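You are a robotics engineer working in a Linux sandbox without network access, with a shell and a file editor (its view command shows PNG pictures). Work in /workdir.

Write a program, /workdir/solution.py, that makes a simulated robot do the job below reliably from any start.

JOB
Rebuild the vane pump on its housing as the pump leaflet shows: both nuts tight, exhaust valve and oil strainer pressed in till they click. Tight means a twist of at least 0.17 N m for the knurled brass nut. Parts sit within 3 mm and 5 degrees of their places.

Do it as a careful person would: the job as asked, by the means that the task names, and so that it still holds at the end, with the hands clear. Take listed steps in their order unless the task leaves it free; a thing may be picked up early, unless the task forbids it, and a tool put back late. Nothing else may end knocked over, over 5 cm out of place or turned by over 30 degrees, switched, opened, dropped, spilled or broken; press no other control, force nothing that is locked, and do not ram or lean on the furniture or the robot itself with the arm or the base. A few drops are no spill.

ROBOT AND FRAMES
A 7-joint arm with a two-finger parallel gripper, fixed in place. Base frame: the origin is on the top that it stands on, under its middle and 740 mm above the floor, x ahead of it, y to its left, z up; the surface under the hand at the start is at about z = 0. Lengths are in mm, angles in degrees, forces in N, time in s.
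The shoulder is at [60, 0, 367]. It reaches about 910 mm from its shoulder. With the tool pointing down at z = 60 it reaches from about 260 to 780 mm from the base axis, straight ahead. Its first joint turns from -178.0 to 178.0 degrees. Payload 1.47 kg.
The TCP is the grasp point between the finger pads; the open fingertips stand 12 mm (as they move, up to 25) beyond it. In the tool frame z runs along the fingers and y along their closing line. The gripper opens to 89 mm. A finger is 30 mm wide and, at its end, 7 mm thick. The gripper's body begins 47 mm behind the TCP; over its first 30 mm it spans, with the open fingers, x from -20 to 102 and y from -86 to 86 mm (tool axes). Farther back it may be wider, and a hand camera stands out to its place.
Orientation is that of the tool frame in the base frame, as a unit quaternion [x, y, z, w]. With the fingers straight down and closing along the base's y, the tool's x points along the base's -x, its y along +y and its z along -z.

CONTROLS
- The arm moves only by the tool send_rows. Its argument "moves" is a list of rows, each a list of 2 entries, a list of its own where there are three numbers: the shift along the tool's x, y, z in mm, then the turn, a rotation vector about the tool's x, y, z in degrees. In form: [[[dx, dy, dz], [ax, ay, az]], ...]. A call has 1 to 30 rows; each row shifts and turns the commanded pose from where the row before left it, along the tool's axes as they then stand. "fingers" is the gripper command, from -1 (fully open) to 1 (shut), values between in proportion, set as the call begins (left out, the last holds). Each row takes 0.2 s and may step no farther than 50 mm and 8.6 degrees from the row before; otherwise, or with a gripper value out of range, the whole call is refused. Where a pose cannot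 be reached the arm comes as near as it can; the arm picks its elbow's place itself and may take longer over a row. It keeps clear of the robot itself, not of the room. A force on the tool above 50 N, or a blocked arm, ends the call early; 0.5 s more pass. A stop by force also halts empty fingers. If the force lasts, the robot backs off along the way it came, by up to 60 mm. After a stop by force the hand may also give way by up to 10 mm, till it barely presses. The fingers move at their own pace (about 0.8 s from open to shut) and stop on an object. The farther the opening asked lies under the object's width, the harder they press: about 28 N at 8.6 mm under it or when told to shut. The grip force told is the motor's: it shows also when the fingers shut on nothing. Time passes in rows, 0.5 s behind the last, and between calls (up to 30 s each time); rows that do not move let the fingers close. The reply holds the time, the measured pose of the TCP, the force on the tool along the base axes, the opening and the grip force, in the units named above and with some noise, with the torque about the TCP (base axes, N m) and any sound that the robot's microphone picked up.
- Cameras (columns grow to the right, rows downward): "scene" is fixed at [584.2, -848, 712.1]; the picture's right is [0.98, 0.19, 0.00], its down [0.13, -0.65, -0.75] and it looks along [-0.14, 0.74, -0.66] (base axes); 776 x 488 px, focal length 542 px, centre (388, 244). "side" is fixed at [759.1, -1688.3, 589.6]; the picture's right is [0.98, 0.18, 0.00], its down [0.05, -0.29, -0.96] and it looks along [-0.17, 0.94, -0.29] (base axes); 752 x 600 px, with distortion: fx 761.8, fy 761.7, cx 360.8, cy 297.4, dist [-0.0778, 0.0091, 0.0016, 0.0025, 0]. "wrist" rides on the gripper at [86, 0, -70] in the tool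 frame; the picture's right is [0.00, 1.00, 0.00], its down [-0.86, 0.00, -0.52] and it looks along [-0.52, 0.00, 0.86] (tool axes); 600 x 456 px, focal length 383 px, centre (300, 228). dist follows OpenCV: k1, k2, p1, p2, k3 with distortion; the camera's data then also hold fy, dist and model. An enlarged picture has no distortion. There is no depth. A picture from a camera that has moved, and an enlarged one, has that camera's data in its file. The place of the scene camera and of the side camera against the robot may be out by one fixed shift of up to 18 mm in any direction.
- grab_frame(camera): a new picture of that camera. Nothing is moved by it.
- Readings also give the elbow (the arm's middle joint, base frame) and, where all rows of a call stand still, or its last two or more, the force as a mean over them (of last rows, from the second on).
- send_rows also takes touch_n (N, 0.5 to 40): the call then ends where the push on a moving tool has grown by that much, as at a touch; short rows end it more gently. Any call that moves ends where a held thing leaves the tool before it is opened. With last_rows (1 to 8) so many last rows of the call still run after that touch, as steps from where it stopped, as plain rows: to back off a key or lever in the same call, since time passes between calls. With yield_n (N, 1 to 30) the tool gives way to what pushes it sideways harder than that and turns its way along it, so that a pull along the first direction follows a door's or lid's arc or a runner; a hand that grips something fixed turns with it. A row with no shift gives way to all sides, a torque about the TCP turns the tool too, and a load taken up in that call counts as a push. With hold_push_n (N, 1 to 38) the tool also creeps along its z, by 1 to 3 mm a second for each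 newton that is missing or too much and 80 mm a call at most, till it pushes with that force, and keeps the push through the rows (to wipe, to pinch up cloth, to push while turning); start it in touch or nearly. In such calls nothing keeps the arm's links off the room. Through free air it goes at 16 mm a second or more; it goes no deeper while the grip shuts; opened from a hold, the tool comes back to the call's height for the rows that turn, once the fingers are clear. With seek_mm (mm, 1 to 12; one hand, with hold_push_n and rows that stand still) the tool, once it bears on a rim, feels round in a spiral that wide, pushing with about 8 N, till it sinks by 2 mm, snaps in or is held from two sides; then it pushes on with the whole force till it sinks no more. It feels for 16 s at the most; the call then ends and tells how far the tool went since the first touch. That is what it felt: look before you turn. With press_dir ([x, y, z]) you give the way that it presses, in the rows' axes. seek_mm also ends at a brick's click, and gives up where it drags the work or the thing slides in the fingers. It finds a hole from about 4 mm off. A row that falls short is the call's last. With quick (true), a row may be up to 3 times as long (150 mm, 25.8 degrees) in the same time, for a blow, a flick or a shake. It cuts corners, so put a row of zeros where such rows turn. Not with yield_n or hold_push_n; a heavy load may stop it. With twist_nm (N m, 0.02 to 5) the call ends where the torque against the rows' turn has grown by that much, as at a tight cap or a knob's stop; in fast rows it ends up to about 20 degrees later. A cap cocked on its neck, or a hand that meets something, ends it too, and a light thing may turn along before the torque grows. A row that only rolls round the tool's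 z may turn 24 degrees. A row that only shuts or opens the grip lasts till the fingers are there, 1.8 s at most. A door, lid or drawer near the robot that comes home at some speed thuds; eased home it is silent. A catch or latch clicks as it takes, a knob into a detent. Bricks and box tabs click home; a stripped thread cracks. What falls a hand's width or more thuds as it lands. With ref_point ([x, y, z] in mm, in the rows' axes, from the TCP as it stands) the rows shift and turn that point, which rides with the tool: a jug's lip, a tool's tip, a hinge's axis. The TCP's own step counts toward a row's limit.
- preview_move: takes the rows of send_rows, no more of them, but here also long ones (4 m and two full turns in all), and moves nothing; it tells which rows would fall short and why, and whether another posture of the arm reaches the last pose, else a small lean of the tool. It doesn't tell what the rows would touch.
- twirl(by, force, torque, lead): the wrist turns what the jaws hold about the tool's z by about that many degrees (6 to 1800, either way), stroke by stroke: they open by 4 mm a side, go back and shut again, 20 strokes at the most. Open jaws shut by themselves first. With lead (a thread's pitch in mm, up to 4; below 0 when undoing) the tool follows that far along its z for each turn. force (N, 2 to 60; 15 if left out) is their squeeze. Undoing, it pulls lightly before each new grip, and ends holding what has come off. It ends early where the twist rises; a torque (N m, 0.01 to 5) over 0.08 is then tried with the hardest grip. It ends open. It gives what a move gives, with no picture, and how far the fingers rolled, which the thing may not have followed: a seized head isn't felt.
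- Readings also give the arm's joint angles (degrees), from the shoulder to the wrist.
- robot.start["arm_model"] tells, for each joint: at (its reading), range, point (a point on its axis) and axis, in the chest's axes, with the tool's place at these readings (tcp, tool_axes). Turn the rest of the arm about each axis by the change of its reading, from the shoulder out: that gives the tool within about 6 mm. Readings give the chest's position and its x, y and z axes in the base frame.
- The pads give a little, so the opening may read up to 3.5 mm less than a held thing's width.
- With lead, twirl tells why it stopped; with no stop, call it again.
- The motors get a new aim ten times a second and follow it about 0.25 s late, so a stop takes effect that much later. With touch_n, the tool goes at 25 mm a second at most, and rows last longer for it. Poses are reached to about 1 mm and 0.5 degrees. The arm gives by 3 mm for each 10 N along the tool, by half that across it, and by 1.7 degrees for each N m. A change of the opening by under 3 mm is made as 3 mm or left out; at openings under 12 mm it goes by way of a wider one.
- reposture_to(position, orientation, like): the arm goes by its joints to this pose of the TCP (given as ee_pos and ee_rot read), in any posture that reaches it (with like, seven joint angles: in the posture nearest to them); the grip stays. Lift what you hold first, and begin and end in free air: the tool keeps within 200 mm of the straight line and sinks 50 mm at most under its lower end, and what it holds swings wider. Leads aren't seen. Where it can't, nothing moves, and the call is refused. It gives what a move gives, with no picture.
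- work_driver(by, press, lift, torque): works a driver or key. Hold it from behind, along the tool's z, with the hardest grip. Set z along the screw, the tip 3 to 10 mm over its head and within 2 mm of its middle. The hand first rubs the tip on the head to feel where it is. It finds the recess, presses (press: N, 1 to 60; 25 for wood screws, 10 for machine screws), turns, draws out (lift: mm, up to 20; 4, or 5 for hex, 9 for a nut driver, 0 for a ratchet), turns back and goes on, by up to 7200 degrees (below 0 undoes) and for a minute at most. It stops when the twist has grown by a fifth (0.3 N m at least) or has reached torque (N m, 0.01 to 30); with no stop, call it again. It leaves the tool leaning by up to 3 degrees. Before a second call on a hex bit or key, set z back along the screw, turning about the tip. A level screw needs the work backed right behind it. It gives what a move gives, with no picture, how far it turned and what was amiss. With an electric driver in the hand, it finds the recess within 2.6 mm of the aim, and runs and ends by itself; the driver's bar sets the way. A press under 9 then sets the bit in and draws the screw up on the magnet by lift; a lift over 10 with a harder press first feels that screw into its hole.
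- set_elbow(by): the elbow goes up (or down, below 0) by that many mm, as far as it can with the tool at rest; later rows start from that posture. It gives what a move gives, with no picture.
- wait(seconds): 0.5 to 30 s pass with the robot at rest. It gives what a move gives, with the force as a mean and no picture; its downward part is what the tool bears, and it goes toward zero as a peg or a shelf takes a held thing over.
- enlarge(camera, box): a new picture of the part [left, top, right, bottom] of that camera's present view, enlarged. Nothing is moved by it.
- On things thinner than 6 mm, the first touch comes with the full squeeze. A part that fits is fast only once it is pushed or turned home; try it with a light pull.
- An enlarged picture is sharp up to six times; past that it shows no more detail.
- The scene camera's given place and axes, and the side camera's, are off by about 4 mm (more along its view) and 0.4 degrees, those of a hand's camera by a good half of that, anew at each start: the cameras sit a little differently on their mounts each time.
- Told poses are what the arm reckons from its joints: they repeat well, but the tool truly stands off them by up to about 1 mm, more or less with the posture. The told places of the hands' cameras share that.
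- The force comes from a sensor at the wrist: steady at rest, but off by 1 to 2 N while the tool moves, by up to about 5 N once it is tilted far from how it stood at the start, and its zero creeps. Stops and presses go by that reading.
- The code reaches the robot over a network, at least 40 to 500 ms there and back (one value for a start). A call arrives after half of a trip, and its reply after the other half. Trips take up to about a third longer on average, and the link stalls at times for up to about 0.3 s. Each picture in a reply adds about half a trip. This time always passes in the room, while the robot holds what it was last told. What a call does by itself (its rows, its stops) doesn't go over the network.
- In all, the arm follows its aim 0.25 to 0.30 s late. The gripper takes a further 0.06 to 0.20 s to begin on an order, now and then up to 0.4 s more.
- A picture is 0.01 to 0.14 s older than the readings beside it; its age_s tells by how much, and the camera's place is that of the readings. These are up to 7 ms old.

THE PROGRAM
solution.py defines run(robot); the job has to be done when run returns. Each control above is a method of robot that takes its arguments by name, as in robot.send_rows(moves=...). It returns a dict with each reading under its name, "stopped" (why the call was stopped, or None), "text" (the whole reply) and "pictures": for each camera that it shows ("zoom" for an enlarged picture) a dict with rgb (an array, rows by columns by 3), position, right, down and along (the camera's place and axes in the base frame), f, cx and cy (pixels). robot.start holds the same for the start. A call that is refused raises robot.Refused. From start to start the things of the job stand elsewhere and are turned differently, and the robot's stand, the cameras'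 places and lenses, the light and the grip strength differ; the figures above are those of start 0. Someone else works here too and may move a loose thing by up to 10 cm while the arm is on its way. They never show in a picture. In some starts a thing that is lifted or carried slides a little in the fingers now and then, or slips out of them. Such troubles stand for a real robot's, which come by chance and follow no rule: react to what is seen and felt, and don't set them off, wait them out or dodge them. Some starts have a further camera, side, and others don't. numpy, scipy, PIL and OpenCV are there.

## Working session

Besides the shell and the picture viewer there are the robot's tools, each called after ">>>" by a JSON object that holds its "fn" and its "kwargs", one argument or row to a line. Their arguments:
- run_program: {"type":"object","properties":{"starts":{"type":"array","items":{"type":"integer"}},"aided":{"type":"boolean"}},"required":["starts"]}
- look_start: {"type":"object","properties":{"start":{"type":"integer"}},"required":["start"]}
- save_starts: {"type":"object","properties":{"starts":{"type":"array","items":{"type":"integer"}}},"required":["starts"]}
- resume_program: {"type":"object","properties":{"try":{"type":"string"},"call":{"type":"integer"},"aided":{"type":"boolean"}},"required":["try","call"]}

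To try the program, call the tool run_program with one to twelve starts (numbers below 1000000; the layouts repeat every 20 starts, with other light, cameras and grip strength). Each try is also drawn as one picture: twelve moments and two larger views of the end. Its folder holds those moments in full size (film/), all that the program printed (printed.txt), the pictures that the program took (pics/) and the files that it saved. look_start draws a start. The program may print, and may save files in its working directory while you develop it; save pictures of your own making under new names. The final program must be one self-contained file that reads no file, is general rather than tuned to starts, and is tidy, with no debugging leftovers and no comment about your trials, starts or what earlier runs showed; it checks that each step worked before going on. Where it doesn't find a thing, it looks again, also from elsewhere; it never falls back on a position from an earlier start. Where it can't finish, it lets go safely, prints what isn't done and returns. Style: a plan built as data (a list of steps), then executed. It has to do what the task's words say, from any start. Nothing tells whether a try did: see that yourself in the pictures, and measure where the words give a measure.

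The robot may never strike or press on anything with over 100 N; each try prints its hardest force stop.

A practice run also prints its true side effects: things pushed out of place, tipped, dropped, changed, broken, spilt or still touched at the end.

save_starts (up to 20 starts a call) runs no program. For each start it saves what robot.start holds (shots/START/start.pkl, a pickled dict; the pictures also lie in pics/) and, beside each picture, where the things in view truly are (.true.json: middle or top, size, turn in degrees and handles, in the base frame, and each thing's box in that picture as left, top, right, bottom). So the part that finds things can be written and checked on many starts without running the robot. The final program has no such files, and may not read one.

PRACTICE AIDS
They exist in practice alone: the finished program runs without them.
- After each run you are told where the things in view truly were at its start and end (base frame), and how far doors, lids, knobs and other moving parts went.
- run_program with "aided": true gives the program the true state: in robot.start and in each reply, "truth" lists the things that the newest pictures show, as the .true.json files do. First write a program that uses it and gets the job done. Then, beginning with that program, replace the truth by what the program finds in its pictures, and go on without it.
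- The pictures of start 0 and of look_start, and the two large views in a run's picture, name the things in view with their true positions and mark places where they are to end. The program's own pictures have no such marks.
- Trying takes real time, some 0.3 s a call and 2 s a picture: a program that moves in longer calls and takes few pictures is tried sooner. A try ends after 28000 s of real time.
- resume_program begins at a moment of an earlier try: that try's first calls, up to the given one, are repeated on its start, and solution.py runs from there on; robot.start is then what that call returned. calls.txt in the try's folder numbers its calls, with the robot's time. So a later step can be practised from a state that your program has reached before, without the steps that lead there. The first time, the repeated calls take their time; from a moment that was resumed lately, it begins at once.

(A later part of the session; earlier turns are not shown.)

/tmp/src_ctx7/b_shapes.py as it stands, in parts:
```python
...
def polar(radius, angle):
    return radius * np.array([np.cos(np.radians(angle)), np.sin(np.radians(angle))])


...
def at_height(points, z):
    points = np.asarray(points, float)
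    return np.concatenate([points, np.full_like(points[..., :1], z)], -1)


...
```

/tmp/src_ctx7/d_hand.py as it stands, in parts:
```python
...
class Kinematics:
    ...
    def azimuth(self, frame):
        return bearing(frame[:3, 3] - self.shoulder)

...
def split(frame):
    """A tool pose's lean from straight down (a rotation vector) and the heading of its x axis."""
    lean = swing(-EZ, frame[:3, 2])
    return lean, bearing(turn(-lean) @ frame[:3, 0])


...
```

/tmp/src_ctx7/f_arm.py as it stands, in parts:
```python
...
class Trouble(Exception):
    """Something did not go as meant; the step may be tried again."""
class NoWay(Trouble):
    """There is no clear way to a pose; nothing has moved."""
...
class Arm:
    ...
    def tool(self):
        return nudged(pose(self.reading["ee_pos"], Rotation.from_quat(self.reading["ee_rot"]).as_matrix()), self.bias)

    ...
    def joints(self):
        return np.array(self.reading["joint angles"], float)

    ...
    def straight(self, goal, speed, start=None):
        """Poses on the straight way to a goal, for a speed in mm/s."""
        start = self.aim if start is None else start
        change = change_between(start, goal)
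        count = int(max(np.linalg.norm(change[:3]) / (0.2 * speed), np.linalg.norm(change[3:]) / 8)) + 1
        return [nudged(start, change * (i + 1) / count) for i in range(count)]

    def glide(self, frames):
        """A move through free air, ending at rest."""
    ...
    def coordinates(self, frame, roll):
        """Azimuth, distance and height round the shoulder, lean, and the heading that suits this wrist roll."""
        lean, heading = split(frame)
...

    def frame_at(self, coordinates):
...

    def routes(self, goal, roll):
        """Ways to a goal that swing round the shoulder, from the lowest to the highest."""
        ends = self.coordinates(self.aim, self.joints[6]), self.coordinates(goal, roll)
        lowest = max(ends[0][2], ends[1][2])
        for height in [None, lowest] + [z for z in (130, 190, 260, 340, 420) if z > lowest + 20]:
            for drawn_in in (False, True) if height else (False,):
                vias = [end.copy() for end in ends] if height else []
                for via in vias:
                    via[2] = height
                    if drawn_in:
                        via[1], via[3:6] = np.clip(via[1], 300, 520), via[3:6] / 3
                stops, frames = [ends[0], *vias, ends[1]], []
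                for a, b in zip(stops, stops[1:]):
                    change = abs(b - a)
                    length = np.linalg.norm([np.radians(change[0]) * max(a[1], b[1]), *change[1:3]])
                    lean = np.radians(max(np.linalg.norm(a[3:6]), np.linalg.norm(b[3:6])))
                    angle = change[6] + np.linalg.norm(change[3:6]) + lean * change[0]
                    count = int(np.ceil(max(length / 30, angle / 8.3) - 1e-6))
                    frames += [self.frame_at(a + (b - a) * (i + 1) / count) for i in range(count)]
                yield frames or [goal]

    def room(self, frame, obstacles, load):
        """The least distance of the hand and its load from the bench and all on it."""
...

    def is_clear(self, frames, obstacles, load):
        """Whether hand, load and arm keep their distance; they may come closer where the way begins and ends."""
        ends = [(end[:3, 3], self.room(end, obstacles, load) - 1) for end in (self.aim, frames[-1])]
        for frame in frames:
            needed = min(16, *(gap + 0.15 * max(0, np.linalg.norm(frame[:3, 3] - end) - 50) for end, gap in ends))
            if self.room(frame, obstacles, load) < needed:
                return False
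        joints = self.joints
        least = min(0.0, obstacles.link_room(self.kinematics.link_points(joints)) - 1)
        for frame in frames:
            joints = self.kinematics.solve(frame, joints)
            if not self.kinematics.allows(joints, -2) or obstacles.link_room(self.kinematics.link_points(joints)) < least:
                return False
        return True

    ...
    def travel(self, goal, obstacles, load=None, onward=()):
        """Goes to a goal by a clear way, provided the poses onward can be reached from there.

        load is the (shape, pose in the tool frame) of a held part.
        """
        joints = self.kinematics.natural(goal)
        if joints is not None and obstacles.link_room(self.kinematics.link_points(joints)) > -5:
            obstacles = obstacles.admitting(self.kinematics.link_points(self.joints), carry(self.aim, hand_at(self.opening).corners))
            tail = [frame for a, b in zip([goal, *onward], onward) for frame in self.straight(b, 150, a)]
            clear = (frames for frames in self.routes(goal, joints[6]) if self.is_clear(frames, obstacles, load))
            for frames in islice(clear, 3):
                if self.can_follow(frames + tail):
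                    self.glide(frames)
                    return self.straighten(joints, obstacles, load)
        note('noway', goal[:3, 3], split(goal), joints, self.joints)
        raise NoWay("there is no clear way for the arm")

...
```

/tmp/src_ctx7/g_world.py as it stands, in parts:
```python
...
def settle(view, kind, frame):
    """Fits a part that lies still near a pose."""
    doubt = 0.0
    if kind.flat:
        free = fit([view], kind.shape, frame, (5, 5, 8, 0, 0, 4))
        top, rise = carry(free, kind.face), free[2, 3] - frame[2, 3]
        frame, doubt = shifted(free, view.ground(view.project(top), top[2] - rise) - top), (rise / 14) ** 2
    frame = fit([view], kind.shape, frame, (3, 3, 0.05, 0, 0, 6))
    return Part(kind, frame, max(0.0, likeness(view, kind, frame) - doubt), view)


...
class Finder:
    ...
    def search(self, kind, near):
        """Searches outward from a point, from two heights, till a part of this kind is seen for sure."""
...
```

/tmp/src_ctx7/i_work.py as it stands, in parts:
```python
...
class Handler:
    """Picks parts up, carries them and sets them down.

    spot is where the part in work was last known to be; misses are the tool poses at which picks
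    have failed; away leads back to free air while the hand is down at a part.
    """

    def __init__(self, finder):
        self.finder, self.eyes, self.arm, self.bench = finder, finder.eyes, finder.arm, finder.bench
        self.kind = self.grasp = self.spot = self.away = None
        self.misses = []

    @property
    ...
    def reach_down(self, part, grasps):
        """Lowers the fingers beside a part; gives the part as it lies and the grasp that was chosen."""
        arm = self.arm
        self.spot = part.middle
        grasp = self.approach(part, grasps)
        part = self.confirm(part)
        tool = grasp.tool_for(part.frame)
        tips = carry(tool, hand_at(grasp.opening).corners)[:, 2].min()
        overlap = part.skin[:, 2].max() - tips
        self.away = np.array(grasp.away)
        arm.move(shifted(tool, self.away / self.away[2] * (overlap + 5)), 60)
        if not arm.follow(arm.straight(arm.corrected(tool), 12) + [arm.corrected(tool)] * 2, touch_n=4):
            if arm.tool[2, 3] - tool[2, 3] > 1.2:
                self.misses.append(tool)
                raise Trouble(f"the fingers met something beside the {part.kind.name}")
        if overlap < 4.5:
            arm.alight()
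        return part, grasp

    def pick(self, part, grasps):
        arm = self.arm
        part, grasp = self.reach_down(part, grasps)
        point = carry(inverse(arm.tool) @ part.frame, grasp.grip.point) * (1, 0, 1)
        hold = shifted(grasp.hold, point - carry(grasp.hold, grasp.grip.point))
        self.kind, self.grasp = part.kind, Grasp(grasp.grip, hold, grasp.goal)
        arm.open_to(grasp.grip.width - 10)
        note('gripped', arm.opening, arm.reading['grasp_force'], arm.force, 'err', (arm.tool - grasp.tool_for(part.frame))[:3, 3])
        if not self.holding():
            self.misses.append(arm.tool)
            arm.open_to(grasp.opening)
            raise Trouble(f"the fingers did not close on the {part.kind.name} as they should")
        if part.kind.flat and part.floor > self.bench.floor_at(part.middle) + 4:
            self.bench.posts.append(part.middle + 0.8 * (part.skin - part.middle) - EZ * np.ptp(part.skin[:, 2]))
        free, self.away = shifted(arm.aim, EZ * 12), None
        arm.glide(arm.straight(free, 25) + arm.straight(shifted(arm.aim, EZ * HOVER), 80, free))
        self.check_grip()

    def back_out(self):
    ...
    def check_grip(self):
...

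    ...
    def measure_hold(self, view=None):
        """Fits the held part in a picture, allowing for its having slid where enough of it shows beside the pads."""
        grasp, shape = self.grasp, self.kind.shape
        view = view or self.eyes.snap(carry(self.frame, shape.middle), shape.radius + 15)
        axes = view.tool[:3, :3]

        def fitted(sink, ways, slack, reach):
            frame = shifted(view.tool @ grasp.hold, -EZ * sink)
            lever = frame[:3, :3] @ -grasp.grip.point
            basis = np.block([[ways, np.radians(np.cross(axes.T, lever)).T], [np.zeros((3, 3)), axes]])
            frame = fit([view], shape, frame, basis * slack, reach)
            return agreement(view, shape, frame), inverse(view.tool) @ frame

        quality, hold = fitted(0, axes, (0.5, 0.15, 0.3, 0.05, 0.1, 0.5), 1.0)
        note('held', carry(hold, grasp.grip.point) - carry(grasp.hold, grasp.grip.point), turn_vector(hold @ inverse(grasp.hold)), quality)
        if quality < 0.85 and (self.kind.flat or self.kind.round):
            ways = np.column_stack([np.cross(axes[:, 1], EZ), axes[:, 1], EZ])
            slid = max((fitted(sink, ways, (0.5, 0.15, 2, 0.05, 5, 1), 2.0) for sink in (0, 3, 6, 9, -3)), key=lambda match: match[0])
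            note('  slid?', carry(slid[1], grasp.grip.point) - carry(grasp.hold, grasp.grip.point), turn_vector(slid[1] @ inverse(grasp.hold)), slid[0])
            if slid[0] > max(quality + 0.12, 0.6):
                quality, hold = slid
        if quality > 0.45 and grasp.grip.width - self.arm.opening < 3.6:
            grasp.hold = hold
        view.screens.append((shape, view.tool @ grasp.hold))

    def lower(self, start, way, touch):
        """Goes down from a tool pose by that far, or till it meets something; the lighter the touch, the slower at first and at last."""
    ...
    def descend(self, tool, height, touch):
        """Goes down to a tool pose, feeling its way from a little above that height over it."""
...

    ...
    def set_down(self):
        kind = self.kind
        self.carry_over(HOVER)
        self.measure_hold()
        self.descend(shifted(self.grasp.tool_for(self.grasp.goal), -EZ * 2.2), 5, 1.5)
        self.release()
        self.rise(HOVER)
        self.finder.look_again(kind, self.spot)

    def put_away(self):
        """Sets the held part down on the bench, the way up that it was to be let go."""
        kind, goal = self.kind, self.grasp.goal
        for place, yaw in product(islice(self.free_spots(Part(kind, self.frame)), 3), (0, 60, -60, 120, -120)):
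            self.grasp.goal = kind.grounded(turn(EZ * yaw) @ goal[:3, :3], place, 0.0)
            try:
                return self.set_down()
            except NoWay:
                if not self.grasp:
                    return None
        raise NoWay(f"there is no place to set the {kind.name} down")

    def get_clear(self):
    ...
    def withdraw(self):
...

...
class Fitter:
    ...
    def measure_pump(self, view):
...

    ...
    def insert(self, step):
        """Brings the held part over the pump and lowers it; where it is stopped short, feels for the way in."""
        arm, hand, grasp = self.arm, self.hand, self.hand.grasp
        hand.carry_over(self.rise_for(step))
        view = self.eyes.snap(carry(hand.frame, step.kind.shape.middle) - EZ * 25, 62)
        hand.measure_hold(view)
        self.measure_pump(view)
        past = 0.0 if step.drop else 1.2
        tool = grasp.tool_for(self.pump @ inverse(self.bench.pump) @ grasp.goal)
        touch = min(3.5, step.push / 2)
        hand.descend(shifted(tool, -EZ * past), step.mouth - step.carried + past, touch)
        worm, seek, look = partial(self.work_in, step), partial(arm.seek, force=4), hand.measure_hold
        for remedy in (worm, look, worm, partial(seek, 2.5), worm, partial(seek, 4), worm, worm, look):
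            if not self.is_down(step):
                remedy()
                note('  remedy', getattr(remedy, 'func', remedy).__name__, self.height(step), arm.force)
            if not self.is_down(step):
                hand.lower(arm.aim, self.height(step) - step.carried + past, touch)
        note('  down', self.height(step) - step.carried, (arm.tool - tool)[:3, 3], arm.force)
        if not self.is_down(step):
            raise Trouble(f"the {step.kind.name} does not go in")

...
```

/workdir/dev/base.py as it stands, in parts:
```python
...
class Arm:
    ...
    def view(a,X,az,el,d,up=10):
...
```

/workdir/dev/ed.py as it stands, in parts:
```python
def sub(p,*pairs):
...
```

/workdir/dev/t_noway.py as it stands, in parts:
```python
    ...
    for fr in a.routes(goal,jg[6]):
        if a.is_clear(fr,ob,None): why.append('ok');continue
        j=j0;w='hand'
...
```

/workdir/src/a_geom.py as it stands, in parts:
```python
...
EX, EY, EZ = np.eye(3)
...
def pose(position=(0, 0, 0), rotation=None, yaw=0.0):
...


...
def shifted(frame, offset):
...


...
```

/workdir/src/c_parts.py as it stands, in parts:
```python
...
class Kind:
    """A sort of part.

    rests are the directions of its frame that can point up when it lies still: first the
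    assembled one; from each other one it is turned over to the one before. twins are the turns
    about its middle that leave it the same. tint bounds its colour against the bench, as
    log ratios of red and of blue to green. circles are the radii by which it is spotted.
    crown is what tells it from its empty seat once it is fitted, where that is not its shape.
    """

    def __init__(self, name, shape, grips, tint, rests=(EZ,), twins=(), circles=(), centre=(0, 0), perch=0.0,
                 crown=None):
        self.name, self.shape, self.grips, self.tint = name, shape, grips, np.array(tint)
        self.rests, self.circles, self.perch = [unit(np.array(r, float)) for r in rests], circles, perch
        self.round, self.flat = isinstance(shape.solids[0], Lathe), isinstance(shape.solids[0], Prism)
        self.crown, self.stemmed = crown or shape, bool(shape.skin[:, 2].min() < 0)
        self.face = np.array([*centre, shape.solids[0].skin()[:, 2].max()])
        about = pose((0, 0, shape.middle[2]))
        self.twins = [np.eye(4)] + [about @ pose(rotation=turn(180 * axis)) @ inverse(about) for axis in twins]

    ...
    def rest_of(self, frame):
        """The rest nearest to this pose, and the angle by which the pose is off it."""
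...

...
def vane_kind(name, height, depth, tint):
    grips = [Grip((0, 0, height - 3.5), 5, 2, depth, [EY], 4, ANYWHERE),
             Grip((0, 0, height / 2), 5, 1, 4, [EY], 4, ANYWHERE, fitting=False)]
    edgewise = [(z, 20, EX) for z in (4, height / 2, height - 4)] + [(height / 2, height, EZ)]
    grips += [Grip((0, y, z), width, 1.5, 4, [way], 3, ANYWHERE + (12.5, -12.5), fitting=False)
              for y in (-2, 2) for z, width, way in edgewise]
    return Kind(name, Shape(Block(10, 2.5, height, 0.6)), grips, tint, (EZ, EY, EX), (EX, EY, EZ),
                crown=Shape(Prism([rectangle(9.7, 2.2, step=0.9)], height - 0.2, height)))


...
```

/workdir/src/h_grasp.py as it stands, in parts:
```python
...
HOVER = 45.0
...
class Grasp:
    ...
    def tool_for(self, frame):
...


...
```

```bash
cd /workdir && cat > /tmp/q.py <<'E'
import glob,re,collections
Q=collections.defaultdict(list)
for d in sorted(glob.glob('runs/01[56]_*')+glob.glob('runs/025_*')):
    k=None
    for l in open(d+'/log.txt'):
        if '=====' in l: k=l.split('===== ')[1].strip()
        if '] held' in l: Q[k].append(float(l.split()[-1]))
for k,q in Q.items(): print(k,len(q),sorted(q)[:9])
E
python3 /tmp/q.py
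cat > /tmp/e.py <<'E'
exec(open('/workdir/dev/ed.py').read())
sub('f_arm.py',
('''        """Ways to a goal that swing round the shoulder, from the lowest to the highest."""''',
 '''        """Ways to a goal that swing round the shoulder, from the lowest to the highest; then those that first step aside."""'''),
('''        for height in [None, lowest] + [z for z in (130, 190, 260, 340, 420) if z > lowest + 20]:
            for drawn_in in (False, True) if height else (False,):
                vias = [end.copy() for end in ends] if height else []
                for via in vias:
                    via[2] = height
                    if drawn_in:
                        via[1], via[3:6] = np.clip(via[1], 300, 520), via[3:6] / 3
                stops, frames = [ends[0], *vias, ends[1]], []
                for a, b in zip(stops, stops[1:]):
                    change = abs(b - a)
                    length = np.linalg.norm([np.radians(change[0]) * max(a[1], b[1]), *change[1:3]])
                    lean = np.radians(max(np.linalg.norm(a[3:6]), np.linalg.norm(b[3:6])))
                    angle = change[6] + np.linalg.norm(change[3:6]) + lean * change[0]
                    count = int(np.ceil(max(length / 30, angle / 8.3) - 1e-6))
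                    frames += [self.frame_at(a + (b - a) * (i + 1) / count) for i in range(count)]
                yield frames or [goal]
''','''        heights = [lowest] + [z for z in (130, 190, 260, 340, 420) if z > lowest + 20]
        yield self.swept(ends) or [goal]
        for aside, height, drawn_in in product((0, 25, -25), heights, (False, True)):
            vias = [ends[0] + (aside, 0, 0, 0, 0, 0, aside), ends[1].copy()]
            for via in vias:
                via[2] = height
                if drawn_in:
                    via[1], via[3:6] = np.clip(via[1], 300, 520), via[3:6] / 3
            if drawn_in or not aside:
                yield self.swept([ends[0], *vias, ends[1]]) or [goal]

    def swept(self, stops):
        """Poses, one for each row, on the way through these coordinates."""
        frames = []
        for a, b in zip(stops, stops[1:]):
            change = abs(b - a)
            length = np.linalg.norm([np.radians(change[0]) * max(a[1], b[1]), *change[1:3]])
            lean = np.radians(max(np.linalg.norm(a[3:6]), np.linalg.norm(b[3:6])))
            angle = change[6] + np.linalg.norm(change[3:6]) + lean * change[0]
            count = int(np.ceil(max(length / 30, angle / 8.3) - 1e-6))
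            frames += [self.frame_at(a + (b - a) * (i + 1) / count) for i in range(count)]
        return frames
'''),
('''    def is_clear(self, frames, obstacles, load):
        """Whether hand, load and arm keep their distance; they may come closer where the way begins and ends."""''',
'''    def is_clear(self, frames, obstacles, load, margin):
        """Whether the arm has room, and hand and load keep a margin; they may come closer where the way begins and ends."""'''),
('needed = min(16, *(gap','needed = min(margin, *(gap'),
('''            clear = (frames for frames in self.routes(goal, joints[6]) if self.is_clear(frames, obstacles, load))
''','''            clear = (frames for margin in ((16, 6) if load else (16,)) for frames in self.routes(goal, joints[6])
                     if self.is_clear(frames, obstacles, load, margin))
'''))
sub('i_work.py',
('''        free, self.away = shifted(arm.aim, EZ * 12), None
        arm.glide(arm.straight(free, 25) + arm.straight(shifted(arm.aim, EZ * HOVER), 80, free))
        self.check_grip()
''','''        self.away, self.taken_at = None, arm.tool
        self.lift()

    def lift(self):
        """Lifts the part that was just gripped: straight up, or also outward where the robot's mounting plate overhangs it."""
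        arm, obstacles, load = self.arm, self.bench.obstacles(), (self.kind.shape, self.grasp.hold)
        free = shifted(arm.aim, EZ * 12)
        ends = [shifted(arm.aim, at_height(polar(out, arm.kinematics.azimuth(free)), HOVER)) for out in (0, 20, 40)]
        way = max((arm.straight(end, 80, free) for end in ends),
                  key=lambda frames: min(5, *(arm.room(frame, obstacles, load) // 1 for frame in frames)))
        arm.glide(arm.straight(free, 25) + way)
        self.check_grip()
'''),
('''    have failed; away leads back to free air while the hand is down at a part.''','''    have failed, and taken_at that of the last pick; away leads back to free air while the hand is down at a part.'''),
('self.kind = self.grasp = self.spot = self.away = None','self.kind = self.grasp = self.spot = self.away = self.taken_at = None'),
('''        """Sets the held part down on the bench, the way up that it was to be let go."""''','''        """Sets the held part down on the bench, the way up that it was to be let go; failing that, puts it back."""'''),
('''        raise NoWay(f"there is no place to set the {kind.name} down")
''','''        if np.linalg.norm((self.arm.tool - self.taken_at)[:2, 3]) > 50:
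            raise NoWay(f"there is no place to set the {kind.name} down")
        self.misses += [self.taken_at] * 2
        self.descend(shifted(self.taken_at, -EZ * 2), 5, 1.5)
        return self.withdraw()
'''))
sub('g_world.py',
('''    """Fits a part that lies still near a pose."""
    doubt = 0.0
''','''    """Fits a part that lies still near a pose."""
    doubt = 0.15 * (kind.rest_of(frame)[0] == kind.rare)
'''))
sub('c_parts.py',
('''    crown is what tells it from its empty seat once it is fitted, where that is not its shape.
''','''    crown is what tells it from its empty seat once it is fitted, where that is not its shape.
    rare is a rest that it seldom takes.
'''),
('''                 crown=None):''','''                 crown=None, rare=None):'''),
('''        self.name, self.shape, self.grips, self.tint = name, shape, grips, np.array(tint)''','''        self.name, self.shape, self.grips, self.tint, self.rare = name, shape, grips, np.array(tint), rare'''),
('''height - 0.2, height)))''','''height - 0.2, height)), rare=2)'''))
E
python3 /tmp/e.py && sed -i 's/a.is_clear(fr,ob,None)/a.is_clear(fr,ob,None,16)/' dev/t_noway.py
```

```text
shaft seal 49 [0.77, 0.81, 0.82, 0.82, 0.82, 0.84, 0.84, 0.84, 0.84]
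tall rotor 37 [0.09, 0.17, 0.21, 0.69, 0.71, 0.78, 0.78, 0.8, 0.82]
tall ring 41 [0.05, 0.05, 0.06, 0.1, 0.1, 0.21, 0.24, 0.4, 0.41]
brown vane 50 [0.0, 0.1, 0.1, 0.15, 0.15, 0.2, 0.2, 0.2, 0.2]
middle plate 27 [0.56, 0.61, 0.68, 0.7, 0.72, 0.74, 0.74, 0.74, 0.74]
short rotor 31 [0.05, 0.11, 0.12, 0.3, 0.68, 0.74, 0.77, 0.78, 0.8]
short ring 24 [0.62, 0.68, 0.69, 0.7, 0.72, 0.75, 0.76, 0.76, 0.76]
green vane 63 [0.05, 0.2, 0.2, 0.2, 0.2, 0.2, 0.2, 0.2, 0.2]
end cover 21 [0.9, 0.9, 0.9, 0.91, 0.91, 0.92, 0.93, 0.93, 0.93]
washer 46 [0.49, 0.58, 0.62, 0.63, 0.7, 0.74, 0.82, 0.84, 0.84]
knurled nut 47 [0.52, 0.68, 0.79, 0.8, 0.82, 0.86, 0.86, 0.87, 0.87]
oil strainer 32 [0.51, 0.57, 0.59, 0.6, 0.69, 0.69, 0.7, 0.71, 0.72]
exhaust valve 62 [0.03, 0.1, 0.11, 0.14, 0.17, 0.17, 0.18, 0.19, 0.2]
```

```bash
cd /workdir && cat > /tmp/e.py <<'E'
exec(open('/workdir/dev/ed.py').read())
sub('i_work.py',
('''        """Fits the held part in a picture, allowing for its having slid where enough of it shows beside the pads."""''',
'''        """Fits the held part in a picture, allowing for its having slid where enough of it shows beside the pads.

        Tells whether all is well, as against a large part that has swung right round in the grip.
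        """'''),
('''        view.screens.append((shape, view.tool @ grasp.hold))
''','''        view.screens.append((shape, view.tool @ grasp.hold))
        return quality > 0.25 or not self.kind.flat
'''),
('''        self.measure_hold()
        self.descend(shifted(self.grasp.tool_for(self.grasp.goal), -EZ * 2.2), 5, 1.5)
''','''        height, touch = (5, 1.5) if self.measure_hold() else (HOVER - 10, 9)
        self.descend(shifted(self.grasp.tool_for(self.grasp.goal), -EZ * 2.2), height, touch)
'''),
('''        hand.measure_hold(view)
        self.measure_pump(view)
''','''        if not hand.measure_hold(view):
            raise Trouble(f"the {step.kind.name} has swung round in the fingers")
        self.measure_pump(view)
'''))
E
python3 /tmp/e.py
cat > dev/sum.py <<'E'
"""sum.py PREFIX: plugs, nuts, remedies, sounds for each run"""
import glob,re,sys,collections
for d in sorted(glob.glob(f'/workdir/runs/{sys.argv[1]}*')):
    k=None;o=collections.OrderedDict()
    for l in open(d+'/log.txt'):
        w=l.split('] ',1)[-1].split()
        if not w: continue
        if w[0]=='=====': k=' '.join(w[1:]);k=k+'2'*(k in o);o[k]=[]
        elif k is None: continue
        elif w[0]=='remedy': o[k].append(w[1][0])
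        elif w[0] in('push','press') and k!='shaft seal': o[k].append(f'{w[0]}{w[1]}{w[-1][0]}')
        elif w[0]=='press': o[k].append(w[2])
        elif w[0] in('TAMP','TROUBLE'): o[k].append(w[0])
        elif 'heard' in l: o[k].append('<'+re.search(r'heard: (\w+)',l)[1]+'>')
    print(d.split('/')[-1][4:],'; '.join(f"{k.split()[0][0]}.{k.split()[-1]}:{' '.join(v)}" for k,v in o.items() if v))
E
python3 dev/sum.py 025; W=250 dev/rc.sh 025_start47 533 536; W=250 dev/rc.sh 025_start47 547 549
```

```text
start39 s.seal:w 34.44; t.ring:TROUBLE w m w s; w.washer:w; k.nut2:w; o.strainer:<snap> push0.2T; e.valve:w <snap> push-0.34T
start42 s.seal:34.13; t.rotor:w m; s.rotor:w m w s; w.washer2:w; o.strainer:<snap> push-0.14T; e.valve:w <snap> push-0.68T
start46 s.seal:w 34.51; t.rotor:w m w; t.ring:TROUBLE w m w s w s w w m TROUBLE w; b.vane:w; m.plate:w m w s; s.rotor:TROUBLE w m w; w.washer:TROUBLE w; k.nut:w; o.strainer:w <snap> push0.21T; e.valve:w <snap> push-0.04T
start47 s.seal:34.08; t.rotor:w m w s; b.vane:TROUBLE; m.plate:w m; s.rotor:TROUBLE; s.ring:w; w.washer:w m; k.nut2:w; o.strainer:<snap> push-2.02T; e.valve:TROUBLE <snap> push-0.61T
start52 s.seal:w 34.42; t.ring:w m w; b.vane2:w; s.ring:TROUBLE; w.washer2:w; o.strainer:TROUBLE w <snap> push0.48T; e.valve:w m w s <snap> push0.26T
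start53 s.seal:w m w s w 34.43; t.ring:w; b.vane2:TROUBLE; s.rotor:w m w s; w.washer:w; w.washer2:w; k.nut:w; k.nut2:w m; o.strainer:w <snap> push-0.06T; e.valve:w <snap> push-0.47T
start57 s.seal:34.31; t.ring:TROUBLE; s.rotor:w; g.vane2:TROUBLE; w.washer:w; w.washer2:w; k.nut2:w; o.strainer:push-1.18F <snap> press114.89T; e.valve:<snap> push-0.91T
start58 s.seal:w 34.17; t.ring:TROUBLE TROUBLE TROUBLE TROUBLE TROUBLE TROUBLE TROUBLE TROUBLE TROUBLE TROUBLE TROUBLE TROUBLE
533 enlarge {camera: wrist,box: [342,180,528,321]} 
534 {rows: 6,sum: [-0.2,26.4,26.5,-0.3,0.1,0]} [452,-691.6,45.7] [0.5,-0.8,0] [0.07,0.09,0.07] 0 22.9 [-76.3,84.5,24.8,43.1,25.7,33.9,7.2] 
535 {touch_n: 4,rows: 6,sum: [0.6,5.3,6.6,0,0,0]} [453,-692.9,39.4] [0.7,-0.4,1.1] [0.01,0.09,0.02] 0 23.3 [-75.6,86.6,24.6,39.9,25.3,34.9,7.6] stopped in row 6: TOUCH
536 {rows: 6,sum: [0,-31.3,-32.4,0,0,0]} [452.9,-692.5,84.6] [0.9,-0.6,-0.2] [0.04,0.11,0.05] 0 22.8 [-77.5,77.9,24.3,49.4,26.3,33.8,8.5] 
547 {rows: 5,sum: [-0.3,24.9,26,0,0,0]} [452.4,-692.5,45.7] [0.5,-0.8,0.5] [0.08,0.14,0.07] 0 22.5 [-77.7,85.5,28.6,42.7,20.2,33.4,9.4] 
548 {touch_n: 4,rows: 6,sum: [0,5.8,6.4,0,0,0]} [453.1,-693.2,39.3] [1.2,-0.2,2.9] [0.09,0.11,0.06] 0 22.7 [-76.7,87.3,28.1,39.8,19.8,34.5,10] 
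549 {rows: 2,sum: [0,0,0,0,0,0]} [453.1,-693.3,39.4] [1.2,-0.6,2.7] [0.11,0.09,0.08] 0 22.5 [-76.7,87.3,28.1,39.8,19.8,34.4,10] 
```

```bash
cd /workdir && cat > /tmp/e.py <<'E'
exec(open('/workdir/dev/ed.py').read())
sub('i_work.py',('if arm.tool[2, 3] - tool[2, 3] > 1.2:','if arm.tool[2, 3] - tool[2, 3] > (1.2 if grasp.opening else 3.0):'))
E
python3 /tmp/e.py; python3 dev/build.py && cp -r src /tmp/src_026
```

```text
2543 lines
```

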